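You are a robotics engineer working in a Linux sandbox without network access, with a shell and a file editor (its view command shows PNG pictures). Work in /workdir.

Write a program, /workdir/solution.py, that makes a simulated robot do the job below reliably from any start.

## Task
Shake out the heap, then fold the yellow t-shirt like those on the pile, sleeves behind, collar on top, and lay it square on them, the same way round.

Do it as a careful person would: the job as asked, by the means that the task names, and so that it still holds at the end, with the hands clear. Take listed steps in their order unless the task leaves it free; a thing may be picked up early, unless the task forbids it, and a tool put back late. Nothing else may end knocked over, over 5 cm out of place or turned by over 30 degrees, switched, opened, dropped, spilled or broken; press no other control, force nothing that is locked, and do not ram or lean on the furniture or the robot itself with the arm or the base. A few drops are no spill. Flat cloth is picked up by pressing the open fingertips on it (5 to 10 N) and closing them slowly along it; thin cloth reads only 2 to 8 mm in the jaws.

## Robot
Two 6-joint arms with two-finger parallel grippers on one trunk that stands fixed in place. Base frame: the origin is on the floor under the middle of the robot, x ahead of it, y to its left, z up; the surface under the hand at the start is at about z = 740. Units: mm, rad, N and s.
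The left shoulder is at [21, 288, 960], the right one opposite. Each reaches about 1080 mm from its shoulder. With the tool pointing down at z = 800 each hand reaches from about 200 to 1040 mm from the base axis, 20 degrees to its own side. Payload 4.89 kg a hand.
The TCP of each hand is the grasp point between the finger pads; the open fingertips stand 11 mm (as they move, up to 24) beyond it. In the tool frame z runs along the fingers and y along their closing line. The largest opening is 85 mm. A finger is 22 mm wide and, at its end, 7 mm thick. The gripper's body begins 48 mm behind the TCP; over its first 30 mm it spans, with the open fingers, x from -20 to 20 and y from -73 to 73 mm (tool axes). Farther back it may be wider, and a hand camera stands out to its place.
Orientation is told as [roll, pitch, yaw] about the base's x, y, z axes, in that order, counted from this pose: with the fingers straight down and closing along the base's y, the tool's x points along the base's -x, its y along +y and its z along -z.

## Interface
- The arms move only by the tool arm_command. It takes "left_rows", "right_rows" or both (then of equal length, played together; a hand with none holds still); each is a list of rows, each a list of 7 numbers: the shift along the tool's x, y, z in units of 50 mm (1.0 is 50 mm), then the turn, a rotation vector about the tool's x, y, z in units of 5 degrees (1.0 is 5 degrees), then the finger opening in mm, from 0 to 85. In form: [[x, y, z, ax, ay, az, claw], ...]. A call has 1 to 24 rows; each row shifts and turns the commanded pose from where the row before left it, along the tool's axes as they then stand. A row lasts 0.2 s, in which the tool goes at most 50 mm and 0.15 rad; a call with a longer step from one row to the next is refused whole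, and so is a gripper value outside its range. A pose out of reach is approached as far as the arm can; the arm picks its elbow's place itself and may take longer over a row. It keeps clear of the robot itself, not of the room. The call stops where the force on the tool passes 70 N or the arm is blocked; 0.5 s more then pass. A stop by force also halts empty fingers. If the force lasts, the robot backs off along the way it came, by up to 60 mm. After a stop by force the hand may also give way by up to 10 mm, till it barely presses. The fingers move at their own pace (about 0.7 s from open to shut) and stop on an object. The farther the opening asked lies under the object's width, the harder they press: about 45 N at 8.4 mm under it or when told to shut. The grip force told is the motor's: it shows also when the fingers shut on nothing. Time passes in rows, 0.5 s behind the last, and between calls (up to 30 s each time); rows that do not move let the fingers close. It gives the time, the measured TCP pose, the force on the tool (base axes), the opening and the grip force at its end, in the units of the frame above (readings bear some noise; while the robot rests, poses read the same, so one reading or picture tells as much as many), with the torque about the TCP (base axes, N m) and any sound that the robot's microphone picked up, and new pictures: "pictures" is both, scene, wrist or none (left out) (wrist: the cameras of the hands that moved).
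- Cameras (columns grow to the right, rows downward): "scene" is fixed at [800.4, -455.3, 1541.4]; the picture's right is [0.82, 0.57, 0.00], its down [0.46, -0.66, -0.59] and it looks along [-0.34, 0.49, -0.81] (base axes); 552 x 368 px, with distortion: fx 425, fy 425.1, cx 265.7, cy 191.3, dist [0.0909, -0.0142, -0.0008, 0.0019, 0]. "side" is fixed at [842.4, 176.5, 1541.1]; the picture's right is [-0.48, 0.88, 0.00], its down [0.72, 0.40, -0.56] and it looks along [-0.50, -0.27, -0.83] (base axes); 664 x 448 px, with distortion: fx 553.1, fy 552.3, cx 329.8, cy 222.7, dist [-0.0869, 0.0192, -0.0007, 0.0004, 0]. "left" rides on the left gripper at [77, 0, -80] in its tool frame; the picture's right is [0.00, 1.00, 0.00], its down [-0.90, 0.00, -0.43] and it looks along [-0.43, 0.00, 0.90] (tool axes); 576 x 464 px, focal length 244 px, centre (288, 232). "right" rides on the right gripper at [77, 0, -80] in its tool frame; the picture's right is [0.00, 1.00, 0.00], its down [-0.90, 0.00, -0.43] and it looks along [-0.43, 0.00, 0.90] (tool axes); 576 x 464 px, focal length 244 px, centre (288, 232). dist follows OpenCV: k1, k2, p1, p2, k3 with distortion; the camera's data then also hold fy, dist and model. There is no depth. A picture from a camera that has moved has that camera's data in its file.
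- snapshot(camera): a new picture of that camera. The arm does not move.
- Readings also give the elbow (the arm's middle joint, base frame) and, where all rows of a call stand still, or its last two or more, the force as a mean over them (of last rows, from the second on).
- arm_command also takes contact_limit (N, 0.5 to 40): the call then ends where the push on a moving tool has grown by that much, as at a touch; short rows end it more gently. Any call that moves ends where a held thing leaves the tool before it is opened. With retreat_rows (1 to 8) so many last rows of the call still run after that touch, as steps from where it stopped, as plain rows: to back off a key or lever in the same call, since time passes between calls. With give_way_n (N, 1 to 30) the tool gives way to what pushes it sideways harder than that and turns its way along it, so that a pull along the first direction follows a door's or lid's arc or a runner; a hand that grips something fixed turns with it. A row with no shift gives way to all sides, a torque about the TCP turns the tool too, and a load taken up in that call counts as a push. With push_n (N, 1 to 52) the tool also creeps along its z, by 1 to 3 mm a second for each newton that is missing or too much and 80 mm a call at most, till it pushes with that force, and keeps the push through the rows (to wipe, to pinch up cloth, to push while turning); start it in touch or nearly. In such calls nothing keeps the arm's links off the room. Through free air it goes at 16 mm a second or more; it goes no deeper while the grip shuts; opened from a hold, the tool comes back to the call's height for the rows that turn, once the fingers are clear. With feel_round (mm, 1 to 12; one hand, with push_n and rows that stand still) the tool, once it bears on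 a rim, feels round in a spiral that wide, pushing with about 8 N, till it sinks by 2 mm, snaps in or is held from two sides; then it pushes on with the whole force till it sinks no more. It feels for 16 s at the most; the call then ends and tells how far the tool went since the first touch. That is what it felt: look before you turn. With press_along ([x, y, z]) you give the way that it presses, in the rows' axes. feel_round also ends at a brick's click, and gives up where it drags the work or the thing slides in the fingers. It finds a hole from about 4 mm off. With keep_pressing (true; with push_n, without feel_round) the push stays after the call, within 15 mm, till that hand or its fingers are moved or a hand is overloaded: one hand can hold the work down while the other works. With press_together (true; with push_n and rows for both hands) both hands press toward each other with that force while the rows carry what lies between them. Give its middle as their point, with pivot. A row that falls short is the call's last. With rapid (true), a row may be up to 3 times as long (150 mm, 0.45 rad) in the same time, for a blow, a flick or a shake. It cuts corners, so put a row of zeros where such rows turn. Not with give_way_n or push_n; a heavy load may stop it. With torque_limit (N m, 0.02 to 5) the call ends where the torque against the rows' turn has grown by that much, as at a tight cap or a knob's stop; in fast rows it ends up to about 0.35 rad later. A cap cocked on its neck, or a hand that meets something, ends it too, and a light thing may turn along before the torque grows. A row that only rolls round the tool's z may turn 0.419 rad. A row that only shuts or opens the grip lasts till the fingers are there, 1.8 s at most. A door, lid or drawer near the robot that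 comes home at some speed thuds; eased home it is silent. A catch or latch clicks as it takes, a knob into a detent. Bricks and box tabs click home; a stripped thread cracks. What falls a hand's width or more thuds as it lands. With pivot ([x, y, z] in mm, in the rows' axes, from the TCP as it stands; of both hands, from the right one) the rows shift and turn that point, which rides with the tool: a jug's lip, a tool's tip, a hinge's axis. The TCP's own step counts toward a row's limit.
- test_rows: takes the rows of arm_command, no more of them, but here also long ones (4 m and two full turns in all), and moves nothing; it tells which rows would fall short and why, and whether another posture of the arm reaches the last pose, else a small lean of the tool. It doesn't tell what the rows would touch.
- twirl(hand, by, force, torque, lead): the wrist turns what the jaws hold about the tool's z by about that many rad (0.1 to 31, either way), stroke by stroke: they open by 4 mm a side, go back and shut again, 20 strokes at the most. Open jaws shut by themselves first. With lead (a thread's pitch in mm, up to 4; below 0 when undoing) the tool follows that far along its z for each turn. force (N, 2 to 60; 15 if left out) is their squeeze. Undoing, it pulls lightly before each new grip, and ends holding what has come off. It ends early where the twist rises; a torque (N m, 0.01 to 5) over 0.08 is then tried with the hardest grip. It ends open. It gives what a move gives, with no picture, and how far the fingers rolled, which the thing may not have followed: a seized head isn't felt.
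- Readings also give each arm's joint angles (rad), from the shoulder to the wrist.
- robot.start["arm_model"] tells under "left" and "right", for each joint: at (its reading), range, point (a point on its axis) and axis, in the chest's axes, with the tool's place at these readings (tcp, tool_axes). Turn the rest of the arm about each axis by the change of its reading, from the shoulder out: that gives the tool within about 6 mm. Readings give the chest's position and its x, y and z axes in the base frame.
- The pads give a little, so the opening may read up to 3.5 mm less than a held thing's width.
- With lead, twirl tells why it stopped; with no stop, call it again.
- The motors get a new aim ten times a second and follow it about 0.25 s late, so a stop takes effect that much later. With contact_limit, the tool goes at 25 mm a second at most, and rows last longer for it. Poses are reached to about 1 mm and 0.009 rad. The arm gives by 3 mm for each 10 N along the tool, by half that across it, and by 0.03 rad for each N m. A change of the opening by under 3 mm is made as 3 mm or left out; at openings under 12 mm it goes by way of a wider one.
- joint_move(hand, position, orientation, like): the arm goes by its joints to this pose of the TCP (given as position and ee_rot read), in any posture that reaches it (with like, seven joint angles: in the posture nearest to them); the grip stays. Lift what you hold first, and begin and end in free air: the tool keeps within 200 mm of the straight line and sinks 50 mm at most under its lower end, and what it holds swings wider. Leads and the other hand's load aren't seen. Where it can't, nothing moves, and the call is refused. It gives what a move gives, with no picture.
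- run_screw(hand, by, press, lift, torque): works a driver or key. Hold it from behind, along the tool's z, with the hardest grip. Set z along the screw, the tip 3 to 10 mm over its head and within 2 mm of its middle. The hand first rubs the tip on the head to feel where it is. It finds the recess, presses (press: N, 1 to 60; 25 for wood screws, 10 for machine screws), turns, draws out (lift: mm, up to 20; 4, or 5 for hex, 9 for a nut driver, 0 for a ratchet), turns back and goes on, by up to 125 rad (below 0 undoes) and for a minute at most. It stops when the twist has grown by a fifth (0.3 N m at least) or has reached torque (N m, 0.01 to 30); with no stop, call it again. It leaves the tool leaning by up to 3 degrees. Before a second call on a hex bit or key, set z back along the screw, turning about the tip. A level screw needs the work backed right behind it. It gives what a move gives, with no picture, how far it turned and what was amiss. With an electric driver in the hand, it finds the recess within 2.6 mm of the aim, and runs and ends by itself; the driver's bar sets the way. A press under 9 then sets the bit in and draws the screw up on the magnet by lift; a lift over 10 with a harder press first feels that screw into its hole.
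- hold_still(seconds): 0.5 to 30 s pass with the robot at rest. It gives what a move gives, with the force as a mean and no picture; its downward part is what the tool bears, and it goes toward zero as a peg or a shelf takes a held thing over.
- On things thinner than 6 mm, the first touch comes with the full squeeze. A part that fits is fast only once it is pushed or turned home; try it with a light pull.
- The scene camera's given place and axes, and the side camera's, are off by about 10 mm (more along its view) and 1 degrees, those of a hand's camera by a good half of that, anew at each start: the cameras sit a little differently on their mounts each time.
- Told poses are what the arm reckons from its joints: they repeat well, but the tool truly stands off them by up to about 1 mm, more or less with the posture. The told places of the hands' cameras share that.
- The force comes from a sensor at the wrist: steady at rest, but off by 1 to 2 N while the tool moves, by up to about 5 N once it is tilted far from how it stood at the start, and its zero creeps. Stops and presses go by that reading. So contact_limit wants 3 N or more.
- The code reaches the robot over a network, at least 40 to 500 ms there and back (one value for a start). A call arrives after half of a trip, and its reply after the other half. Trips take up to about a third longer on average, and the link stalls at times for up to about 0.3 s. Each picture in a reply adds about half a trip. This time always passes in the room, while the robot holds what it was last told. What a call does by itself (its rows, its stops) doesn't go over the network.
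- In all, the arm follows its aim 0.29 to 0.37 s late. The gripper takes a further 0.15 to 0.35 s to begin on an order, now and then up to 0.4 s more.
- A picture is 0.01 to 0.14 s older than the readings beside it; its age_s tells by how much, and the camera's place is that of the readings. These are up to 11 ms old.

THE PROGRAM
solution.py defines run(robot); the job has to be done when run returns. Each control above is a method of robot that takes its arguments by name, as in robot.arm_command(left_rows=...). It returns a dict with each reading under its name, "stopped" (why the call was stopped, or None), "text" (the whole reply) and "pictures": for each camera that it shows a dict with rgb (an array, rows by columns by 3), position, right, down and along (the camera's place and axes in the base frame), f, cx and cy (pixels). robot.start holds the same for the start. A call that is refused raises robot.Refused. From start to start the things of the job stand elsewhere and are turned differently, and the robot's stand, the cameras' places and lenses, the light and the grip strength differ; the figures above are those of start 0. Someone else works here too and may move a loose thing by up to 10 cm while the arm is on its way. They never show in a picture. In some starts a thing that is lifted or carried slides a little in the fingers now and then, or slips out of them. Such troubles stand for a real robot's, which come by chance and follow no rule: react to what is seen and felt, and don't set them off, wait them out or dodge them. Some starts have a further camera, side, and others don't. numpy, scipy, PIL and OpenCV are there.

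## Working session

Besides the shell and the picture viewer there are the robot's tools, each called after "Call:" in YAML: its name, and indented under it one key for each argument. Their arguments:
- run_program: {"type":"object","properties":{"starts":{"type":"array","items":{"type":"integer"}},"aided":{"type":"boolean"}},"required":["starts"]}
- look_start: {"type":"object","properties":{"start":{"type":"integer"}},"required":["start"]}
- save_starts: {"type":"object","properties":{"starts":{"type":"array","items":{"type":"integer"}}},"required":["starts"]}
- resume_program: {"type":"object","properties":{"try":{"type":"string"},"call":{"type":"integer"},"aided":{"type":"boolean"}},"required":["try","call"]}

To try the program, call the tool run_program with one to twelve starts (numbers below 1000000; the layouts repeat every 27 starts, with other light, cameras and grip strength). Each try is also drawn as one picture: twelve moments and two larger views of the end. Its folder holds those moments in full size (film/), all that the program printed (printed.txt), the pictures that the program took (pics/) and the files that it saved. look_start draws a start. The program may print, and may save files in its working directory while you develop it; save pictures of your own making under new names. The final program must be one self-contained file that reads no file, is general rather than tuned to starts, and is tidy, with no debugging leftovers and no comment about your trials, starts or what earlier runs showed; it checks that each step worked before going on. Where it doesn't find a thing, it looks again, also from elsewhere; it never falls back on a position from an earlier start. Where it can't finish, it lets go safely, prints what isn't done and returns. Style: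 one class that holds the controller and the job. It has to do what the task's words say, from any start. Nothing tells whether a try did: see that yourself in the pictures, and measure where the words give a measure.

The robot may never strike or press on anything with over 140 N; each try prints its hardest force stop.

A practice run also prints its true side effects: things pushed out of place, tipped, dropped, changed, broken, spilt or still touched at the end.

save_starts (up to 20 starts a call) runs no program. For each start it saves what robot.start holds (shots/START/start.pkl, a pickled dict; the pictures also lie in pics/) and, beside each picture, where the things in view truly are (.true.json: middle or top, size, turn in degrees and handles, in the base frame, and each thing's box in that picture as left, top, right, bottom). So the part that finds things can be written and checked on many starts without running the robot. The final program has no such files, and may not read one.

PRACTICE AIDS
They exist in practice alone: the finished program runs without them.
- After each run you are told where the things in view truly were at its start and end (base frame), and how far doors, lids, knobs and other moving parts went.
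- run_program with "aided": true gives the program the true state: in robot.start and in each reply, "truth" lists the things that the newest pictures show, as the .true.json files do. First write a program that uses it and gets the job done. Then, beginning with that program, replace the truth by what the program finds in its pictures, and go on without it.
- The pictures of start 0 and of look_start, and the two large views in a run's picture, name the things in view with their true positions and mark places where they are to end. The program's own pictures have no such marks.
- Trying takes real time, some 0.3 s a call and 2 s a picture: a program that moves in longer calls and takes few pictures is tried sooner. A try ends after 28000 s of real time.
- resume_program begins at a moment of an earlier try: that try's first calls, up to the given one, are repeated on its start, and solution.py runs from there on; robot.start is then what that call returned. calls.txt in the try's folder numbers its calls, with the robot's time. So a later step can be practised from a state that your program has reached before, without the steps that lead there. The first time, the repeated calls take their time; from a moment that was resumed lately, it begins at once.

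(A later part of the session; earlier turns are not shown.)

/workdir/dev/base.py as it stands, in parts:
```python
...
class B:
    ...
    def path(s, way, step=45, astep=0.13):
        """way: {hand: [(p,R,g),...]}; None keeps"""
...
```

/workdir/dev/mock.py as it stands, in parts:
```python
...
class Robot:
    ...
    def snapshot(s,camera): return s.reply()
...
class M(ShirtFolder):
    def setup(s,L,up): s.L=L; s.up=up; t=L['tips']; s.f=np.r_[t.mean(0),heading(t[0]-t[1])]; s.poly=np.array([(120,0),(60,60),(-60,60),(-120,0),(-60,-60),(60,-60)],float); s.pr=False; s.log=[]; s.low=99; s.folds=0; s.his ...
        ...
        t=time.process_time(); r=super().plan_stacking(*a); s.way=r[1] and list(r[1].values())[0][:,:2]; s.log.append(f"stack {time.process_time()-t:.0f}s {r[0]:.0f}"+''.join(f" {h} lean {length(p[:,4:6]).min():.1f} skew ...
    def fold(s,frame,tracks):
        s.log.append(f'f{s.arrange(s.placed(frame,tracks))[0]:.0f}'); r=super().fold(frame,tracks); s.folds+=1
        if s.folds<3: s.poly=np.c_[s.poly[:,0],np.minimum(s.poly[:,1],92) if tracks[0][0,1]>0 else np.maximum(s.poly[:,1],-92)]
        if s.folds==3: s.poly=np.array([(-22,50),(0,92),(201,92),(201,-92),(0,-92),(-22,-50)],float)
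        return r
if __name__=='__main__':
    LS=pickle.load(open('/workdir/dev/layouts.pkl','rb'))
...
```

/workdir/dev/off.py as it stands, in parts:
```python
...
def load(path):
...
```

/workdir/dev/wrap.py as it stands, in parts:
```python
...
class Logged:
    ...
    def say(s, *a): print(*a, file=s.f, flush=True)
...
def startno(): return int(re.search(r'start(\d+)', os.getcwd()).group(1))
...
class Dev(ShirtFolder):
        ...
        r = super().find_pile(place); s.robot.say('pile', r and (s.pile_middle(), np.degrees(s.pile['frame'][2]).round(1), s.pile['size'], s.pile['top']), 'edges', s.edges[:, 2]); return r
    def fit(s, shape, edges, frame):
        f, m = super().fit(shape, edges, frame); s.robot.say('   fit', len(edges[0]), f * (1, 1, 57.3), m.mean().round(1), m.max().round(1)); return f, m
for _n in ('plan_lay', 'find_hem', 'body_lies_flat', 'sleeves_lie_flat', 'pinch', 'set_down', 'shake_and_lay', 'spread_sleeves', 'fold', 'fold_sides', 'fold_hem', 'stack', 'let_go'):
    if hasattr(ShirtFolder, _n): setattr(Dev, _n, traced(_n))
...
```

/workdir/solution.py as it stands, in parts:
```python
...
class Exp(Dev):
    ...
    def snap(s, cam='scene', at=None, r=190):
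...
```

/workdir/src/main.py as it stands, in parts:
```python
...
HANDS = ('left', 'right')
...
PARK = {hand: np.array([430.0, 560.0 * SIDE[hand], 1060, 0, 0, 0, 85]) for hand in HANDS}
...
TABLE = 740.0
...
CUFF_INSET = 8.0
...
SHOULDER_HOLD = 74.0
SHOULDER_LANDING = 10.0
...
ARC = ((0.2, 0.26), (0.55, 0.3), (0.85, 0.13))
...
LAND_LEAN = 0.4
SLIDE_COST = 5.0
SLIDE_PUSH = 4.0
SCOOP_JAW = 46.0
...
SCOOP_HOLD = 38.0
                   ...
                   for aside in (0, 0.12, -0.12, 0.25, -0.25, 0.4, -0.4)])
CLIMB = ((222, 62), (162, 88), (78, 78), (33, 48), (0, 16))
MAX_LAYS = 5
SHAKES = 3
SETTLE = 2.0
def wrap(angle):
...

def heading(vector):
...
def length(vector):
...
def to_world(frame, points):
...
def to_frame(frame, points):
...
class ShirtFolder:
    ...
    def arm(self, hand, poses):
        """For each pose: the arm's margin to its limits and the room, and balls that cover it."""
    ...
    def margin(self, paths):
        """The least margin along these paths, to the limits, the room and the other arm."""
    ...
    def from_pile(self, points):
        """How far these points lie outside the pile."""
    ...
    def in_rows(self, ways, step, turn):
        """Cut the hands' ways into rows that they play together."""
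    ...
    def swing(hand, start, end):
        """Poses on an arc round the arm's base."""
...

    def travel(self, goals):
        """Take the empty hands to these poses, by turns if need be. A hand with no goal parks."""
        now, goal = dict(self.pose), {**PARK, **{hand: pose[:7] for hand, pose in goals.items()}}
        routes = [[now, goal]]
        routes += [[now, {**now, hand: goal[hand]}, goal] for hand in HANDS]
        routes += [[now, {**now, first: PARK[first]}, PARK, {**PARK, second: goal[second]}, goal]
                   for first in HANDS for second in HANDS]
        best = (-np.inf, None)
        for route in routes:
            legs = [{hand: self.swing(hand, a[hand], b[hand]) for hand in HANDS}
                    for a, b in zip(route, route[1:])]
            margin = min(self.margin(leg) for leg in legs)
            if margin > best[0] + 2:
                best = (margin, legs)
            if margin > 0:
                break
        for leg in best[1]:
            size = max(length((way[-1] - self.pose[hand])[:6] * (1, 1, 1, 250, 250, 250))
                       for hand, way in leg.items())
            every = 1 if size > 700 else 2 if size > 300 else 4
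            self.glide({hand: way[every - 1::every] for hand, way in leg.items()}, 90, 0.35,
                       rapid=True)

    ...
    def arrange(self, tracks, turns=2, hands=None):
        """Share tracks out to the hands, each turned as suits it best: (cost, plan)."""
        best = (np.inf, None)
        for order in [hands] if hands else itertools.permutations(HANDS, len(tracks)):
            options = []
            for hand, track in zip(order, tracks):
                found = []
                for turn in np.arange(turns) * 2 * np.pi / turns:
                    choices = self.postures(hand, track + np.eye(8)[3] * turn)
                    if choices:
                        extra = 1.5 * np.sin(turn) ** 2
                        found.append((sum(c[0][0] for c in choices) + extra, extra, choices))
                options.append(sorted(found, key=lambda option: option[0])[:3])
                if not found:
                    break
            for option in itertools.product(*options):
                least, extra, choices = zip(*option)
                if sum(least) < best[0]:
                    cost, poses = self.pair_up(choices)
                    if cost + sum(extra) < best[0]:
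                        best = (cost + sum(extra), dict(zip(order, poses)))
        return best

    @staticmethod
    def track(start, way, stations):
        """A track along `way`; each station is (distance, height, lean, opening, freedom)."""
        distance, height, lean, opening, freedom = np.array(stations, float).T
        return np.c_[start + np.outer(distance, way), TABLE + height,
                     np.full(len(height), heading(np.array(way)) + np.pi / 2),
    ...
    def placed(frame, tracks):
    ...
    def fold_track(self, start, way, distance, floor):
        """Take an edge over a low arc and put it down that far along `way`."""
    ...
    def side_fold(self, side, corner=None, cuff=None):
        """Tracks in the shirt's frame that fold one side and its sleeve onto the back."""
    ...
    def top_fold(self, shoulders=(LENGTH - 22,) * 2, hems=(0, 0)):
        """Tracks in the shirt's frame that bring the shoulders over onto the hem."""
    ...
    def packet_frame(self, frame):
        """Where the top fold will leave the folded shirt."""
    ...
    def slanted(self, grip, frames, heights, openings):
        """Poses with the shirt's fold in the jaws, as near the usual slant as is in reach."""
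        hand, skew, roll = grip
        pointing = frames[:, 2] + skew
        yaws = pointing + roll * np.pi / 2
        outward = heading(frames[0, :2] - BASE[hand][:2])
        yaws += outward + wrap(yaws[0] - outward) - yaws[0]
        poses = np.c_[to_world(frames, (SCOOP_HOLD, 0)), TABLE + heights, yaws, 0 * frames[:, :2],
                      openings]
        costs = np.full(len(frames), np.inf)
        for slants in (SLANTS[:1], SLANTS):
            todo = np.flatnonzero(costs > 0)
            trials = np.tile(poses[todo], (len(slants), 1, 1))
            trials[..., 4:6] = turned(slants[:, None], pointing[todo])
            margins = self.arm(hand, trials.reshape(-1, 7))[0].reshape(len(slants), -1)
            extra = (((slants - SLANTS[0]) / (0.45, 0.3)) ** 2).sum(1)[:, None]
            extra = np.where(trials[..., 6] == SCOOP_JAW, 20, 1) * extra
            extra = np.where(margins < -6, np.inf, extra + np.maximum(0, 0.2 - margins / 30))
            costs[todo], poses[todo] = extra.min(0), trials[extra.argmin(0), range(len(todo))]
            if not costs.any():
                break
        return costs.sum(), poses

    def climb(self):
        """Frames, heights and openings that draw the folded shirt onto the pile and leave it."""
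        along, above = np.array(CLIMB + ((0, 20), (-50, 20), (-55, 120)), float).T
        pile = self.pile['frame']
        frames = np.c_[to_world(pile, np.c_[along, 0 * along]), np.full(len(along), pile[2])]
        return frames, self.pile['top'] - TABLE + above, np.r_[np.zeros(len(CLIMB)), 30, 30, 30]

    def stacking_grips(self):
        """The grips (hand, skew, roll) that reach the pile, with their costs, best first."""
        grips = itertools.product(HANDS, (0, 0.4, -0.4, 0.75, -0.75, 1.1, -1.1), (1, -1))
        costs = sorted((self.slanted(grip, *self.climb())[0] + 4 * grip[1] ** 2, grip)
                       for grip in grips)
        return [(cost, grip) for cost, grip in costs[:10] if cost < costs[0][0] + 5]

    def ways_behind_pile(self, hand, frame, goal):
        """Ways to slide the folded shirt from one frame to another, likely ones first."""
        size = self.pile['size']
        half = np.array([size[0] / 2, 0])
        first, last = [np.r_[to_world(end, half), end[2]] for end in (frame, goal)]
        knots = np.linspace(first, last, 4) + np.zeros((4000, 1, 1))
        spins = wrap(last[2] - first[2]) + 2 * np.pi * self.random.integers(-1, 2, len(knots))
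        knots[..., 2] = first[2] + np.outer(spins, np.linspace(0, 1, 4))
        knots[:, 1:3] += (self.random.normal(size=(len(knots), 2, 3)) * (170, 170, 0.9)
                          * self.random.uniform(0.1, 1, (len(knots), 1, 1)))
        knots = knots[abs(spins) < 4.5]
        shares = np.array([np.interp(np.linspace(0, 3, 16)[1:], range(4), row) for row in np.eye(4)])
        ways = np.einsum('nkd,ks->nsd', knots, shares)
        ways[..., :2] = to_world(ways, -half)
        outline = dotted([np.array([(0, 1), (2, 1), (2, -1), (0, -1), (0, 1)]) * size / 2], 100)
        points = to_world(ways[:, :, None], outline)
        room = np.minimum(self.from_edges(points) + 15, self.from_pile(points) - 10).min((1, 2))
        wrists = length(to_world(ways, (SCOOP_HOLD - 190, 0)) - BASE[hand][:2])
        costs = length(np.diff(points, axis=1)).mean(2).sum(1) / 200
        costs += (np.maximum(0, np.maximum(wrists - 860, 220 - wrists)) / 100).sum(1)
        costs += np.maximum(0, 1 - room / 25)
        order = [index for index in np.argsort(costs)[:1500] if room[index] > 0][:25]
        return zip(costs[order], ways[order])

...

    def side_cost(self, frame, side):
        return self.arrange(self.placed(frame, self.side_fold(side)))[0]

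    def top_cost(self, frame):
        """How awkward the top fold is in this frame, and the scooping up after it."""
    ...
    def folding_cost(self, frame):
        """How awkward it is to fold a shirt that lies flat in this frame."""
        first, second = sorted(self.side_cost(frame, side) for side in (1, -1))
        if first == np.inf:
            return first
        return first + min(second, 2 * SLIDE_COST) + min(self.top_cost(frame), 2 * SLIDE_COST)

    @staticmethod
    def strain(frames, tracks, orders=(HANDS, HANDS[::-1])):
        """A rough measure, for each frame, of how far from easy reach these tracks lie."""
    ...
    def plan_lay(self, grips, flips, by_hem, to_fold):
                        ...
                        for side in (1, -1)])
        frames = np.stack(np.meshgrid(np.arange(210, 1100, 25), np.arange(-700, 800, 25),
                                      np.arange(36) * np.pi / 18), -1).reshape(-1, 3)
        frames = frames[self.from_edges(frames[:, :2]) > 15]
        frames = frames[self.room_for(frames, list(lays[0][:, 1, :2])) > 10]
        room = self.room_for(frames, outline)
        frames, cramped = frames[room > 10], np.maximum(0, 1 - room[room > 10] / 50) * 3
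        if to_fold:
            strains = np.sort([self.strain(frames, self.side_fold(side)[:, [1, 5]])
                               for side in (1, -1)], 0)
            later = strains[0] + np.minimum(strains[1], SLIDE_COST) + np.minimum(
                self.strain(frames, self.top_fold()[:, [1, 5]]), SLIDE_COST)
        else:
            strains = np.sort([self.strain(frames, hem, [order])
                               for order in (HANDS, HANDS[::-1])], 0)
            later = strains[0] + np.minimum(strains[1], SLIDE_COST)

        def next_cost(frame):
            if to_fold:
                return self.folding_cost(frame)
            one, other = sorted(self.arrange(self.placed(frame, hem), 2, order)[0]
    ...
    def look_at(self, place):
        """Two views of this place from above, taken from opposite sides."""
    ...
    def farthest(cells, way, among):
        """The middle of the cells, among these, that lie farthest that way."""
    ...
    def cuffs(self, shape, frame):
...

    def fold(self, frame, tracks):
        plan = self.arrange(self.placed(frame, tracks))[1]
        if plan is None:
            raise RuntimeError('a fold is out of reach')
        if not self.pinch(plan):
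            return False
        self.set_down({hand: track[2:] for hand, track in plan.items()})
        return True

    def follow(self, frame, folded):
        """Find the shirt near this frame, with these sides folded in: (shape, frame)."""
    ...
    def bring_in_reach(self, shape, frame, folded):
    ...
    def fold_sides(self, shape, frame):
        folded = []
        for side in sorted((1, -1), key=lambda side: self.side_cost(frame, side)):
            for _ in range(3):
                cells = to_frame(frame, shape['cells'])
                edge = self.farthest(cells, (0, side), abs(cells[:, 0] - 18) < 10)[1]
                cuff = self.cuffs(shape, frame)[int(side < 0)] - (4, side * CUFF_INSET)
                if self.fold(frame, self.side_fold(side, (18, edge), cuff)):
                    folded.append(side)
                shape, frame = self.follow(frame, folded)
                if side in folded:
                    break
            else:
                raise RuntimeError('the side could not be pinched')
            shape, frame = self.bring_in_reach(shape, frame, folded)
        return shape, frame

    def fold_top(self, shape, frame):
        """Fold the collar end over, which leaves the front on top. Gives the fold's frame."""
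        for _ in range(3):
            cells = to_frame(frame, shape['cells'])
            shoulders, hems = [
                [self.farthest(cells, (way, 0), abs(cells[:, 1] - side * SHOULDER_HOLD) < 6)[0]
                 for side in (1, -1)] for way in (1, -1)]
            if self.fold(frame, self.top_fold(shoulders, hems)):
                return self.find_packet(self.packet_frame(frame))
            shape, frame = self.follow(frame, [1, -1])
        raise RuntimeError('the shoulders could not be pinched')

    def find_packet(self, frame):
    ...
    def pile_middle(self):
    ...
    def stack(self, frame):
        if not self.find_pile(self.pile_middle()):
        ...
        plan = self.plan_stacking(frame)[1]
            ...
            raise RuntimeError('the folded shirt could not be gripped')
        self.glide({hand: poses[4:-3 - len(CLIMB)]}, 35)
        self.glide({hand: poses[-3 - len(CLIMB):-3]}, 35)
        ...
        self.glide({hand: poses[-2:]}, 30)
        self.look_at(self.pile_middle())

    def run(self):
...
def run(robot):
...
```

```bash
cd /workdir; python3 - <<'E'
s=open('src/main.py').read()
a=s.index("    def climb(self):"); b=s.index("    def stacking_grips")
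s=s[:a]+'''    def climb(self):
        """Frames, heights and openings that draw the folded shirt onto the pile and leave it."""
        along, above = np.array(CLIMB + ((0, 20), (-50, 20), (-55, 120)), float).T
        pile = self.pile['frame']
        frames = np.c_[to_world(pile, np.c_[along, 0 * along]), np.full(len(along), pile[2])]
        return frames, self.pile['top'] - TABLE + above, np.r_[np.zeros(len(CLIMB)), 30, 30, 30]

'''+s[b:]
s=s.replace("CLIMB = ((222, 62),","CLIMB = ((255, 16), (222, 62),")
s=s.replace("extra = np.where(trials[..., 6] == SCOOP_JAW, 20, 1) * extra","extra = extra * np.select([trials[..., 6] == SCOOP_JAW, trials[..., 6] > 0], [20, 0.3], 1)")
a=s.index("        best = (np.inf, None)\n        for hand, behind in"); b=s.index("    def side_cost")
s=s[:a]+'''        best = (np.inf, None)
        for hand in HANDS:
            for effort, way in self.ways_behind_pile(hand, frame, end[0][0]):
                frames = np.vstack([start[0], way, end[0] + (0, 0, way[-1, 2] - pile[2])])
                apart = self.from_pile(to_world(way, (SCOOP_HOLD, 0)))
                heights = np.r_[start[1], np.interp(apart, (70, 170), (top + 14, 13)), end[1]]
                openings = np.r_[start[2], np.zeros(len(way)), end[2]]
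                for least, grip in grips:
                    if grip[0] == hand and effort + least < best[0]:
                        cost, poses = self.slanted(grip, frames, heights, openings)
                        cost += effort + 4 * grip[1] ** 2
                        if cost < best[0]:
                            best = (cost, {hand: poses})
        return best

    def plan_side(self, frame, tracks):
        """Plan a side fold for both hands at once or else pinch by pinch: (cost, plans)."""
        tracks = self.placed(frame, tracks)
        cost, plan = self.arrange(tracks)
        if cost > SOLO_COST:
            costs, plans = zip(*[self.arrange([track]) for track in tracks])
            if SOLO_COST + sum(costs) < cost:
                return SOLO_COST + sum(costs), plans
        return cost, [plan]

'''+s[b:]
s=s.replace("return self.arrange(self.placed(frame, self.side_fold(side)))[0]","return self.plan_side(frame, self.side_fold(side))[0]")
s=s.replace("SLIDE_COST = 5.0\n","SOLO_COST = 5.0\nSLIDE_COST = 5.0\n")
s=s.replace("""        first, second = sorted(self.side_cost(frame, side) for side in (1, -1))
        if first == np.inf:
            return first
        return first + min(second, 2 * SLIDE_COST) + min(self.top_cost(frame), 2 * SLIDE_COST)
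""","""        cost = sum(self.side_cost(frame, side) for side in (1, -1))
        return cost + min(self.top_cost(frame), 3 * SLIDE_COST) if cost < np.inf else cost
""")
s=s.replace("""            strains = np.sort([self.strain(frames, self.side_fold(side)[:, [1, 5]])
                               for side in (1, -1)], 0)
            later = strains[0] + np.minimum(strains[1], SLIDE_COST) + np.minimum(
                self.strain(frames, self.top_fold()[:, [1, 5]]), SLIDE_COST)
""","""            later = sum(np.minimum(self.strain(frames, tracks[:, [1, 5]]), cap) for tracks, cap in (
                (self.side_fold(1), SOLO_COST), (self.side_fold(-1), SOLO_COST),
                (self.top_fold(), 2 * SLIDE_COST)))
""")
s=s.replace("""    def fold(self, frame, tracks):
        plan = self.arrange(self.placed(frame, tracks))[1]
        if plan is None:""","""    def fold(self, plan):
        if plan is None:""")
s=s.replace("""                if self.fold(frame, self.side_fold(side, (18, edge), cuff)):
""","""                plans = self.plan_side(frame, self.side_fold(side, (18, edge), cuff))[1]
                if all(self.fold(plan) for plan in plans):
""")
s=s.replace("""                raise RuntimeError('the side could not be pinched')
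            shape, frame = self.bring_in_reach(shape, frame, folded)
        return shape, frame
""","""                raise RuntimeError('the side could not be pinched')
        return self.bring_in_reach(shape, frame, folded)
""")
s=s.replace("if self.fold(frame, self.top_fold(shoulders, hems)):","if self.fold(self.arrange(self.placed(frame, self.top_fold(shoulders, hems)))[1]):")
s=s.replace("np.linspace(0, 3, 16)[1:]","np.linspace(0, 3, 16)[1:-1]")
open('src/main.py','w').write(s)
m=open('dev/mock.py').read()
a=m.index("    def fold(s,frame,tracks):"); b=m.index("if __name__")
m=m[:a]+'''    def fold(s,plan):
        s.log.append(f'f{plan and len(plan)}'); r=super().fold(plan); s.folds+=len(plan); p=to_frame(s.f,list(plan.values())[0][0,:2])
        if s.folds in (2,4): s.poly=np.c_[s.poly[:,0],np.minimum(s.poly[:,1],92) if p[1]>0 else np.maximum(s.poly[:,1],-92)]
        if s.folds>4: s.poly=np.array([(-22,50),(0,92),(201,92),(201,-92),(0,-92),(-22,-50)],float)
        return r
'''+m[b:]
open('dev/mock.py','w').write(m)
E
export OMP_NUM_THREADS=1; (python3 dev/mock.py 0 13 7 12 1 19 5 > tmp/m1.txt 2>&1 &) ; python3 dev/mock.py 4 2 9 21 15 20 26 > tmp/m2.txt 2>&1; sleep 10; cat tmp/m1.txt tmp/m2.txt
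```

```text
0 True sim 193 low 8 2c 2s 0 (510,-350,80) | 2HF 7s 4 (385,-175,0) | f2 | f2 | f2 | stack 0s 12 right lean 0.5 skew 1.1
0 False sim 193 low 8 2c 2s 0 (510,-350,80) | 2HF 7s 4 (385,-175,0) | f2 | f2 | f2 | stack 0s 12 right lean 0.5 skew 1.1
13 True sim 201 low -5 2c 3s 1 (485,425,270) | 2HF 8s 7 (385,250,350) | f2 | f2 | f2 | stack 0s 6 left lean 0.4 skew 0.8
13 False sim 191 low -7 2c 3s 1 (485,425,270) | 2HF 8s 7 (685,-75,100) | f2 | f2 | f2 | stack 0s 6 left lean 0.3 skew 0.8
7 True sim 184 low 9 2c 2s 1 (560,150,260) | 2HF 6s 2 (785,-25,180) | f2 | f2 | f2 | stack 0s 3 left lean 0.8 skew -0.4
7 False sim 184 low 9 2c 2s 1 (560,150,260) | 2HF 6s 2 (785,-25,180) | f2 | f2 | f2 | stack 0s 3 left lean 0.8 skew -0.4
12 True sim 193 low -1 2c 2s 0 (510,-350,80) | 2HF 7s 4 (385,-175,0) | f2 | f2 | f2 | stack 0s 7 right lean 0.4 skew 0.8
12 False sim 195 low 0 2c 2s 0 (510,-350,80) | 2HF 7s 5 (385,-225,10) | f2 | f2 | f2 | stack 0s 6 right lean 0.4 skew 0.8
1 True sim 190 low 6 2c 2s 0 (560,-325,100) | 2HF 7s 3 (360,-75,350) | f2 | f2 | f2 | stack 0s 7 right lean 0.4 skew 0.8
1 False sim 192 low 4 2c 2s 0 (560,-325,100) | 2HF 6s 3 (435,-175,10) | f2 | f2 | f2 | stack 0s 6 right lean 0.6 skew 0.8
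Not done: the way is not clear
19 True sim 202 low -3 2c 3s 11 (810,-325,110) | 2HF 9s 17 (585,-350,50) | f2 | f1 | f1 | f2 | stack 0s 6 right lean 0.8 skew 0.0
19 False sim 198 low 6 2c 3s 11 (810,-325,110) | 2HF 9s 17 (885,-50,220) | f2 | f1 | f1 | f2 | stack 0s 1 right lean 0.8 skew 0.0
Not done: the way is not clear
5 True sim 122 low 1 2c 2s 6 (735,-175,130) | 2HF 8s 7 (460,-150,20) | f2 | f2
Not done: the shirt would not lie flat
4 True sim 197 low 1 2c 5s 12 (860,-25,220) | 2HF 4s 22 (785,-300,100) | 2HF 4s 27 (785,-300,100) | 2HF 0s NONE | 2H 0s NONE | 2c 4s 12 (860,-25,220) | 2HF 4s 19 (860,50,230)
4 False sim 196 low 1 2c 4s 12 (860,-25,220) | 2HF 4s 19 (860,50,230) | f2 | f1 | f1 | f2 | stack 0s 3 right lean 0.8 skew 0.0
2 True sim 200 low 6 2c 1s 12 (785,400,170) | 2HF 6s 19 (810,325,160) | f2 | f1 | f1 | f2 | stack 0s 4 left lean 0.8 skew -0.4
2 False sim 220 low 5 2c 1s 12 (785,400,170) | 2HF 4s 26 (385,375,0) | f2 | f1 | f1 | slide0 2s (389,320,-11) | f2 | stack 0s 4 left lean 0.8 skew -0.4
9 True sim 201 low 3 2c 1s 5 (510,500,270) | 2HF 7s 13 (760,325,170) | f2 | f1 | f1 | f2 | stack 0s 4 left lean 0.7 skew -0.4
9 False sim 203 low 3 2c 1s 5 (510,500,270) | 2HF 8s 13 (760,325,170) | f2 | f1 | f1 | f2 | stack 0s 4 left lean 0.7 skew -0.4
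21 True sim 204 low 4 2c 1s 7 (560,500,270) | 2HF 8s 16 (735,300,150) | f2 | f1 | f1 | f2 | stack 0s 4 left lean 0.8 skew -0.8
21 False sim 206 low 4 2c 1s 7 (560,500,270) | 2HF 8s 17 (735,300,150) | f2 | f1 | f1 | f2 | stack 0s 4 left lean 0.8 skew -0.8
15 True sim 197 low 6 2c 2s 11 (885,-100,190) | 2HF 4s 10 (485,-250,40) | f2 | f1 | f1 | f2 | stack 0s 4 right lean 0.8 skew 0.0
15 False sim 186 low 7 2c 2s 11 (885,-100,190) | 2HF 3s 10 (710,50,260) | f2 | f2 | f2 | stack 0s 3 right lean 0.8 skew 0.0
20 True sim 195 low 10 2c 2s 12 (835,-25,210) | 2HF 4s 8 (485,-150,10) | f2 | f2 | f2 | stack 0s 4 right lean 0.8 skew -0.4
20 False sim 189 low 5 2c 2s 12 (835,-25,210) | 2HF 4s 9 (710,75,260) | f2 | f2 | f2 | stack 0s 3 right lean 0.8 skew 0.0
26 True sim 203 low 6 2c 1s 1 (660,-275,100) | 2HF 7s 4 (460,-175,10) | f2 | f2 | f2 | stack 0s 3 right lean 0.7 skew 0.0
26 False sim 203 low 6 2c 1s 1 (660,-275,100) | 2HF 6s 4 (460,-175,10) | f2 | f2 | f2 | stack 0s 3 right lean 0.7 skew 0.0
```

```bash
cd /workdir; python3 - <<'E'
s=open('src/main.py').read()
a=s.index("    def travel(self, goals):"); b=s.index("        best = (-np.inf, None)\n        for route in routes:")
s=s[:a]+'''    def routes(self, goal):
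        """Routes for both hands: straight, by turns, by way of parking, then by random detours."""
        now = dict(self.pose)
        yield [now, goal]
        for hand in HANDS:
            yield [now, {**now, hand: goal[hand]}, goal]
        for first, second in itertools.product(HANDS, HANDS):
            yield [now, {**now, first: PARK[first]}, PARK, {**PARK, second: goal[second]}, goal]
        for _ in range(150):
            via = {}
            for hand in HANDS:
                via[hand] = self.swing(hand, now[hand], goal[hand])[self.random.integers(12)]
                via[hand][:6] += self.random.uniform(-1, 1, 6) * (120, 120, 0, 0.5, 0.3, 0.3)
                via[hand][2] += self.random.uniform(0, 150)
            yield [now, via, goal]

    def travel(self, goals):
        """Take the empty hands to these poses. A hand with no goal parks."""
'''+s[b:]
s=s.replace("for route in routes:","for route in self.routes({**PARK, **{hand: pose[:7] for hand, pose in goals.items()}}):")
s=s.replace("            if margin > 0:\n                break\n        for leg","            if margin > min(0, self.margin(legs[-1]) - 1) and margin > -4:\n                break\n        for leg")
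open('src/main.py','w').write(s)
E
sed -i 's/            if margin > min(0, self.margin(legs\[-1\]) - 1) and margin > -4:/            if margin > -3:/' src/main.py
export OMP_NUM_THREADS=1; (python3 dev/mock.py 19 > tmp/m1.txt 2>&1 &) ; python3 dev/mock.py 5 > tmp/m2.txt 2>&1; sleep 5; cat tmp/m1.txt tmp/m2.txt
```

```text
Not done: the way is not clear
19 True sim 202 low -3 2c 3s 11 (810,-325,110) | 2HF 9s 17 (585,-350,50) | f2 | f1 | f1 | f2 | stack 0s 6 right lean 0.8 skew 0.0
19 False sim 198 low 6 2c 3s 11 (810,-325,110) | 2HF 9s 17 (885,-50,220) | f2 | f1 | f1 | f2 | stack 0s 1 right lean 0.8 skew 0.0
5 True sim 195 low -4 2c 2s 6 (735,-175,130) | 2HF 9s 7 (460,-150,20) | f2 | f2 | f2 | stack 0s 3 right lean 0.8 skew -0.4
5 False sim 186 low 2 2c 2s 6 (735,-175,130) | 2HF 9s 7 (860,-75,180) | f2 | f2 | f2 | stack 0s 1 right lean 0.8 skew 0.0
```

```bash
cd /workdir; cat > tmp/d1.py <<'E'
import sys; sys.path[:0]=['/workdir/dev']
from mock import *
np.set_printoptions(precision=2,suppress=True,linewidth=200)
LS=pickle.load(open('/workdir/dev/layouts.pkl','rb'))
class N(M):
    def glide(s,ways,*a,**k):
        try: return super().glide(ways,*a,**k)
        except RuntimeError:
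            p=s.in_rows(ways,40,.14); traceback.print_stack(limit=3); print(s.pose)
            for h in p: print(h,np.c_[p[h],s.arm(h,p[h])[0]])
            print([round(s.margin({h:p[h][i:i+1] for h in p})) for i in range(len(p[h]))])
            raise
r=Robot(19); s=N(r); s.setup(LS[19],True); s.run()
E
OMP_NUM_THREADS=1 python3 tmp/d1.py
```

```text
{'left': array([ 430.,  560., 1060.,    0.,    0.,    0.,   85.]), 'right': array([ 933.66, -579.75,  798.  ,    2.53,    0.84,    0.76,   30.  ])}
right [[ 928.17 -590.98  798.      2.53    0.74    0.83   30.    -13.36]
 [ 922.68 -602.21  798.      2.53    0.63    0.9    30.    -17.87]
 [ 917.19 -613.44  798.      2.53    0.53    0.97   30.     -1.93]
 [ 911.7  -624.67  798.      2.53    0.43    1.04   30.     10.63]
 [ 910.96 -626.17  831.33    2.53    0.46    1.02   30.      8.63]
 [ 910.23 -627.67  864.67    2.53    0.5     0.99   30.      5.26]
 [ 909.5  -629.16  898.      2.53    0.54    0.97   30.      1.76]]
[-13, -18, -2, 11, 9, 5, 2]
Not done: the way is not clear  File "/workdir/src/main.py", line 1264, in run
    self.stack(self.fold_top(*self.fold_sides(*self.shake_out())))
  File "/workdir/src/main.py", line 1258, in stack
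    self.glide({hand: poses[-2:]}, 30)
  File "/workdir/tmp/d1.py", line 9, in glide
    p=s.in_rows(ways,40,.14); traceback.print_stack(limit=3); print(s.pose)
```

```bash
cd /workdir; python3 - <<'E'
s=open('src/main.py').read()
s=s.replace("CLIMB + ((0, 20), (-50, 20), (-55, 120))","CLIMB + RETREAT").replace("np.r_[np.zeros(len(CLIMB)), 30, 30, 30]","np.repeat((0, 30), (len(CLIMB), len(RETREAT)))")
s=s.replace("MAX_LAYS = 5\n","RETREAT = ((0, 20), (-17, 20), (-34, 20), (-50, 20), (-55, 120))\nMAX_LAYS = 5\n")
a=s.index("        self.glide({hand: poses[4:-3 - len(CLIMB)]}, 35)"); b=s.index("        self.look_at(self.pile_middle())")
s=s[:a]+'''        self.glide({hand: poses[4:-len(RETREAT)]}, 35)
        self.glide({hand: poses[-len(RETREAT):][:1]})
        self.glide({hand: poses[1 - len(RETREAT):]}, 30)
'''+s[b:]
open('src/main.py','w').write(s)
w=open('dev/wrap.py').read()
w=w.replace("'fold_hem', 'stack', 'let_go')","'fold_top', 'slide', 'stack', 'let_go')")
w=w.replace("    def fit(s, shape","""    def snap(s, at, cam='scene', r=260, tag=''):
        cams = [c for c in ('side', 'scene') if c in s.robot.start['pictures']]; cam = cams[0]
        p = s.robot.snapshot(camera=cam)['pictures'][cam]; s.k += 1
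        v = np.array(at) - p['position']; z = v @ p['along']
        c = np.array([v @ p['right'] / z * p['f'] + p['cx'], v @ p['down'] / z * p['f'] + p['cy']]); k = 240 / (r * p['f'] / z)
        im = cv2.warpAffine(p['rgb'][..., ::-1], np.array([[k, 0, 240 - k * c[0]], [0, k, 240 - k * c[1]]]), (480, 480), flags=cv2.INTER_CUBIC)
        cv2.putText(im, f'{startno()} c{s.robot.n} {tag}', (4, 16), 0, 0.55, (0, 0, 255), 2); cv2.imwrite(f'v{s.k:02d}.jpg', im)
    def plan_stacking(s, frame):
        r = super().plan_stacking(frame); s.robot.say('stacking', r[0], [(h, wrap(heading(p[0, 4:6]) - frame[2]).round(2), length(p[:, 4:6]).round(1).tolist()) for h, p in (r[1] or {}).items()]); return r
    def fit(s, shape""")
open('dev/wrap.py','w').write(w)
E
cat > dev/v11.py <<'E'
STARTS = [351, 352, 363, 364, 358, 377, 366, 371, 360, 370, 356, 353]
def variant(cls):
    global ARC, SHOULDER_INSET, SLIDE_PUSH, MAX_LAYS, SHOULDER_HOLD
    i = STARTS.index(startno()); MAX_LAYS = 4
    if i % 3 == 1: ARC = ((0.15, 0.33), (0.5, 0.42), (0.85, 0.24))
    SHOULDER_INSET = [10, 2][i % 2]; SLIDE_PUSH = [4, 2.5, 6][i % 3]
    solo = {0: (18, 1), 2: (70, 1), 3: (18, -1), 4: (120, 1), 8: (18, 1), 9: (60, 1), 11: (100, 1)}.get(i)
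    one_top = i in (1, 5); slide = i in (0, 3, 4, 7, 10)
    class V(cls):
        sides = 0; slid = 0; real = 0
        def fold_sides(s, shape, frame):
            s.real = 1; s.robot.say('variant', solo, one_top, slide, ARC, SHOULDER_INSET, SLIDE_PUSH); folded = []
            for side in sorted((1, -1), key=lambda side: s.side_cost(frame, side)):
                cells = to_frame(frame, shape['cells']); along = solo[0] if solo and folded else 18
                edge = s.farthest(cells, (0, side), abs(cells[:, 0] - along) < 10)[1]
                cuff = s.cuffs(shape, frame)[int(side < 0)] - (4, side * CUFF_INSET)
                tracks = s.side_fold(side, (along, edge), cuff); plans = s.plan_side(frame, tracks)[1]
                if solo and folded: plans = [s.arrange([t])[1] for t in s.placed(frame, tracks)][::solo[1]]
                s.robot.say('side', side, edge, cuff, len(plans))
                for plan in plans:
                    s.fold(plan) or s.fold(plan)
                folded.append(side); shape, frame = s.follow(frame, folded)
            return s.bring_in_reach(shape, frame, folded)
        def top_cost(s, frame):
            c = super().top_cost(frame)
            if s.real and slide and not s.slid:
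                s.home = getattr(s, 'home', frame)
                if length(to_world(frame, (218, 0)) - to_world(s.home, (218, 0))) < 55 or abs(frame[2] - s.home[2]) < 0.15: return np.inf
            return c
        def slide(s, plan):
            s.slid = 1; s.robot.say('slide', {h: t[:, :4].tolist() for h, t in plan.items()}); super().slide(plan)
        def fold_top(s, shape, frame):
            if one_top:
                cells = to_frame(frame, shape['cells']); top, hem = [s.farthest(cells, (way, 0), abs(cells[:, 1]) < 6)[0] for way in (1, -1)]
                t = s.fold_track((top - 4, 0), (-1, 0), top - 4 - hem - SHOULDER_LANDING, 8)
                s.fold(s.arrange(s.placed(frame, [t]))[1]); return s.find_packet(s.packet_frame(frame))
            return super().fold_top(shape, frame)
        def stack(s, frame):
            super().stack(frame); s.robot.say('TRUTH', s.robot.last)
    return V
E
cat src/main.py dev/wrap.py dev/v11.py > solution.py; OMP_NUM_THREADS=1 python3 dev/mock.py 19; python3 -c "import ast;ast.parse(open('solution.py').read())"
```

```text
19 True sim 207 low -0 2c 3s 11 (810,-325,110) | 2HF 9s 17 (585,-350,50) | f2 | f1 | f1 | f2 | stack 0s 6 right lean 0.7 skew -0.4
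19 False sim 198 low 6 2c 3s 11 (810,-325,110) | 2HF 8s 17 (885,-50,220) | f2 | f1 | f1 | f2 | stack 0s 1 right lean 0.8 skew 0.0
```

Call:
run_program:
  starts: [351,352,363,364,358,377,366,371,360,370,356,353]
  aided: true

```text
start 351: the program ran to its end; ended at 83 s after 41 calls; force stops 0; side effects: tee is still touched; picture: runs/029_start351/film.png
truly, at the start (base frame, mm): yellow tie-dyed t-shirt middle [654.0, -61.0, 774.0], its own corners (two of the hem, then the upper outer ends) [[732.0, -81.0, 742.0], [661.0, -67.0, 741.0], [642.0, 48.0, 741.0], [680.0, -151.0, 741.0]], the middle of its top edge [580.0, -9.0, 748.0], 20% lying open; folded blue t-shirt middle [402.0, -517.0, 771.0], turned -105.0 degrees; folded pink t-shirt middle [407.0, -520.0, 750.0], turned -106.0 degrees
truly, at the end (base frame, mm): yellow tie-dyed t-shirt middle [556.0, -242.0, 748.0], its own corners (two of the hem, then the upper outer ends) [[753.0, -97.0, 744.0], [457.0, -41.0, 743.0], [324.0, -308.0, 759.0], [720.0, -364.0, 741.0]], the middle of its top edge [541.0, -217.0, 742.0], 67% lying open; folded blue t-shirt middle [402.0, -517.0, 771.0], turned -105.0 degrees; folded pink t-shirt middle [407.0, -520.0, 750.0], turned -106.0 degrees
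Not done: stopped in row 1 (left hand): the arm was blocked (arm near the other arm); the commanded pose is now the measured one

start 352: the program ran to its end; ended at 85 s after 40 calls; force stops 0; side effects: none; picture: runs/029_start352/film.png
truly, at the start (base frame, mm): yellow tie-dyed t-shirt middle [622.0, -39.0, 774.0], its own corners (two of the hem, then the upper outer ends) [[698.0, -13.0, 742.0], [631.0, -40.0, 741.0], [553.0, 46.0, 741.0], [692.0, -101.0, 741.0]], the middle of its top edge [531.0, -35.0, 748.0], 20% lying open; folded blue t-shirt middle [487.0, -577.0, 771.0], turned -95.0 degrees; folded pink t-shirt middle [494.0, -581.0, 750.0], turned -96.0 degrees
truly, at the end (base frame, mm): yellow tie-dyed t-shirt middle [561.0, -54.0, 756.0], its own corners (two of the hem, then the upper outer ends) [[706.0, 24.0, 742.0], [412.0, -27.0, 741.0], [343.0, -123.0, 741.0], [767.0, -22.0, 747.0]], the middle of its top edge [537.0, -61.0, 753.0], 33% lying open
Not done: stopped in row 9 (left hand): the arm was blocked (arm near the other arm); the commanded pose is now the measured one

start 363: the program ran to its end; ended at 283 s after 135 calls; force stops 0; side effects: none; picture: runs/029_start363/film.png
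truly, at the start (base frame, mm): yellow tie-dyed t-shirt middle [577.0, -72.0, 774.0], its own corners (two of the hem, then the upper outer ends) [[657.0, -79.0, 742.0], [585.0, -77.0, 741.0], [547.0, 33.0, 741.0], [617.0, -156.0, 741.0]], the middle of its top edge [495.0, -32.0, 748.0], 20% lying open; folded blue t-shirt middle [419.0, -598.0, 771.0], turned -79.0 degrees; folded pink t-shirt middle [427.0, -590.0, 750.0], turned -80.0 degrees
truly, at the end (base frame, mm): yellow tie-dyed t-shirt middle [419.0, -568.0, 791.0], its own corners (two of the hem, then the upper outer ends) [[523.0, -502.0, 777.0], [525.0, -609.0, 793.0], [381.0, -577.0, 799.0], [450.0, -416.0, 752.0]], the middle of its top edge [515.0, -553.0, 787.0], 32% lying open; folded blue t-shirt middle [419.0, -598.0, 771.0], turned -79.0 degrees; folded pink t-shirt middle [427.0, -590.0, 750.0], turned -80.0 degrees

start 364: the program ran to its end; ended at 88 s after 41 calls; force stops 0; side effects: none; picture: runs/029_start364/film.png
truly, at the start (base frame, mm): yellow tie-dyed t-shirt middle [527.0, 395.0, 774.0], its own corners (two of the hem, then the upper outer ends) [[607.0, 391.0, 742.0], [534.0, 390.0, 741.0], [493.0, 499.0, 741.0], [570.0, 312.0, 741.0]], the middle of its top edge [443.0, 431.0, 748.0], 20% lying open; folded blue t-shirt middle [345.0, -94.0, 771.0], turned -85.0 degrees; folded pink t-shirt middle [354.0, -89.0, 750.0], turned -86.0 degrees
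truly, at the end (base frame, mm): yellow tie-dyed t-shirt middle [500.0, 118.0, 756.0], its own corners (two of the hem, then the upper outer ends) [[341.0, 46.0, 741.0], [597.0, 131.0, 741.0], [719.0, 212.0, 741.0], [319.0, 72.0, 750.0]], the middle of its top edge [514.0, 124.0, 754.0], 33% lying open; folded blue t-shirt middle [345.0, -94.0, 771.0], turned -85.0 degrees; folded pink t-shirt middle [354.0, -89.0, 750.0], turned -86.0 degrees
Not done: stopped in row 3 (left hand): the arm was blocked (arm near the other arm); the commanded pose is now the measured one

start 358: the program ran to its end; ended at 66 s after 38 calls; force stops 0; side effects: none; picture: runs/029_start358/film.png
truly, at the start (base frame, mm): yellow tie-dyed t-shirt middle [691.0, 26.0, 774.0], its own corners (two of the hem, then the upper outer ends) [[771.0, 35.0, 742.0], [699.0, 23.0, 741.0], [641.0, 123.0, 741.0], [747.0, -49.0, 741.0]], the middle of its top edge [603.0, 49.0, 748.0], 20% lying open; folded blue t-shirt middle [473.0, -422.0, 771.0], turned -82.0 degrees; folded pink t-shirt middle [481.0, -415.0, 750.0], turned -83.0 degrees
truly, at the end (base frame, mm): yellow tie-dyed t-shirt middle [447.0, -272.0, 758.0], its own corners (two of the hem, then the upper outer ends) [[612.0, -283.0, 747.0], [358.0, -249.0, 741.0], [261.0, -264.0, 697.0], [625.0, -345.0, 750.0]], the middle of its top edge [402.0, -297.0, 742.0], 27% lying open; folded blue t-shirt middle [473.0, -422.0, 771.0], turned -82.0 degrees; folded pink t-shirt middle [481.0, -415.0, 750.0], turned -83.0 degrees
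Not done: stopped in row 2 (left hand): the arm was blocked (arm near the other arm); the commanded pose is now the measured one

start 377: the program ran to its end; ended at 68 s after 40 calls; force stops 0; side effects: none; picture: runs/029_start377/film.png
truly, at the start (base frame, mm): yellow tie-dyed t-shirt middle [811.0, -11.0, 774.0], its own corners (two of the hem, then the upper outer ends) [[887.0, -36.0, 742.0], [817.0, -18.0, 741.0], [805.0, 98.0, 741.0], [830.0, -103.0, 741.0]], the middle of its top edge [740.0, 45.0, 748.0], 20% lying open; folded blue t-shirt middle [587.0, -581.0, 771.0], turned -76.0 degrees
truly, at the end (base frame, mm): yellow tie-dyed t-shirt middle [655.0, -54.0, 756.0], its own corners (two of the hem, then the upper outer ends) [[799.0, 32.0, 745.0], [520.0, -15.0, 742.0], [432.0, -134.0, 741.0], [855.0, -25.0, 741.0]], the middle of its top edge [633.0, -59.0, 754.0], 34% lying open
Not done: stopped in row 9 (left hand): the arm was blocked (arm near the other arm); the commanded pose is now the measured one

start 366: the program ran to its end; ended at 212 s after 97 calls; force stops 0; side effects: none; picture: runs/029_start366/film.png
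truly, at the start (base frame, mm): yellow tie-dyed t-shirt middle [706.0, 81.0, 774.0], its own corners (two of the hem, then the upper outer ends) [[761.0, 139.0, 742.0], [714.0, 84.0, 741.0], [605.0, 123.0, 741.0], [797.0, 60.0, 741.0]], the middle of its top edge [624.0, 42.0, 748.0], 20% lying open
truly, at the end (base frame, mm): yellow tie-dyed t-shirt middle [698.0, -97.0, 747.0], its own corners (two of the hem, then the upper outer ends) [[510.0, -221.0, 750.0], [479.0, -141.0, 756.0], [762.0, -26.0, 763.0], [779.0, -78.0, 762.0]], the middle of its top edge [887.0, -29.0, 742.0], 57% lying open
Not done: a fold is out of reach

start 371: the program ran to its end; ended at 305 s after 149 calls; force stops 0; side effects: none; picture: runs/029_start371/film.png
truly, at the start (base frame, mm): yellow tie-dyed t-shirt middle [760.0, 45.0, 774.0], its own corners (two of the hem, then the upper outer ends) [[798.0, 117.0, 742.0], [768.0, 50.0, 741.0], [652.0, 59.0, 741.0], [854.0, 49.0, 741.0]], the middle of its top edge [692.0, -15.0, 748.0], 20% lying open
truly, at the end (base frame, mm): yellow tie-dyed t-shirt middle [944.0, -501.0, 799.0], its own corners (two of the hem, then the upper outer ends) [[1001.0, -409.0, 789.0], [1036.0, -472.0, 789.0], [930.0, -483.0, 811.0], [879.0, -492.0, 804.0]], the middle of its top edge [1021.0, -424.0, 795.0], 25% lying open

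start 360: the program ran to its end; ended at 65 s after 36 calls; force stops 0; side effects: none; picture: runs/029_start360/film.png
truly, at the start (base frame, mm): yellow tie-dyed t-shirt middle [484.0, 485.0, 774.0], its own corners (two of the hem, then the upper outer ends) [[493.0, 565.0, 742.0], [489.0, 492.0, 741.0], [378.0, 458.0, 741.0], [570.0, 523.0, 741.0]], the middle of its top edge [443.0, 404.0, 748.0], 20% lying open
truly, at the end (base frame, mm): yellow tie-dyed t-shirt middle [540.0, 297.0, 758.0], its own corners (two of the hem, then the upper outer ends) [[690.0, 329.0, 741.0], [412.0, 288.0, 741.0], [326.0, 235.0, 753.0], [722.0, 351.0, 741.0]], the middle of its top edge [516.0, 267.0, 742.0], 31% lying open; folded blue t-shirt middle [946.0, 305.0, 771.0], turned 7.0 degrees; folded pink t-shirt middle [939.0, 314.0, 750.0], turned 6.0 degrees
Not done: stopped in row 16 (left hand): the arm was blocked (arm near the other arm); the commanded pose is now the measured one

start 370: the program ran to its end; ended at 286 s after 141 calls; force stops 0; side effects: none; picture: runs/029_start370/film.png
truly, at the start (base frame, mm): yellow tie-dyed t-shirt middle [815.0, -88.0, 774.0], its own corners (two of the hem, then the upper outer ends) [[882.0, -43.0, 742.0], [824.0, -87.0, 741.0], [726.0, -24.0, 741.0], [899.0, -129.0, 741.0]], the middle of its top edge [726.0, -108.0, 748.0], 20% lying open
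truly, at the end (base frame, mm): yellow tie-dyed t-shirt middle [969.0, -525.0, 798.0], its own corners (two of the hem, then the upper outer ends) [[1012.0, -415.0, 793.0], [1053.0, -436.0, 795.0], [1023.0, -574.0, 797.0], [908.0, -534.0, 794.0]], the middle of its top edge [1003.0, -444.0, 818.0], 27% lying open

start 356: the program ran to its end; ended at 269 s after 138 calls; force stops 0; side effects: none; picture: runs/029_start356/film.png
truly, at the start (base frame, mm): yellow tie-dyed t-shirt middle [646.0, 0.0, 774.0], its own corners (two of the hem, then the upper outer ends) [[704.0, 55.0, 742.0], [655.0, 2.0, 741.0], [548.0, 46.0, 741.0], [736.0, -26.0, 741.0]], the middle of its top edge [563.0, -36.0, 748.0], 20% lying open
truly, at the end (base frame, mm): yellow tie-dyed t-shirt middle [855.0, -441.0, 798.0], its own corners (two of the hem, then the upper outer ends) [[882.0, -324.0, 788.0], [939.0, -388.0, 785.0], [896.0, -462.0, 790.0], [792.0, -412.0, 795.0]], the middle of its top edge [906.0, -338.0, 783.0], 26% lying open

start 353: the program ran to its end; ended at 293 s after 130 calls; force stops 0; side effects: none; picture: runs/029_start353/film.png
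truly, at the start (base frame, mm): yellow tie-dyed t-shirt middle [561.0, 484.0, 774.0], its own corners (two of the hem, then the upper outer ends) [[552.0, 564.0, 742.0], [564.0, 492.0, 741.0], [464.0, 434.0, 741.0], [636.0, 539.0, 741.0]], the middle of its top edge [538.0, 396.0, 748.0], 20% lying open
truly, at the end (base frame, mm): yellow tie-dyed t-shirt middle [748.0, 364.0, 751.0], its own corners (two of the hem, then the upper outer ends) [[883.0, 372.0, 744.0], [852.0, 238.0, 753.0], [718.0, 382.0, 752.0], [754.0, 558.0, 749.0]], the middle of its top edge [848.0, 325.0, 758.0], 42% lying open; folded blue t-shirt middle [984.0, 319.0, 771.0], turned -4.0 degrees; folded pink t-shirt middle [983.0, 328.0, 750.0], turned -5.0 degrees
Not done: the pile is out of reach
```

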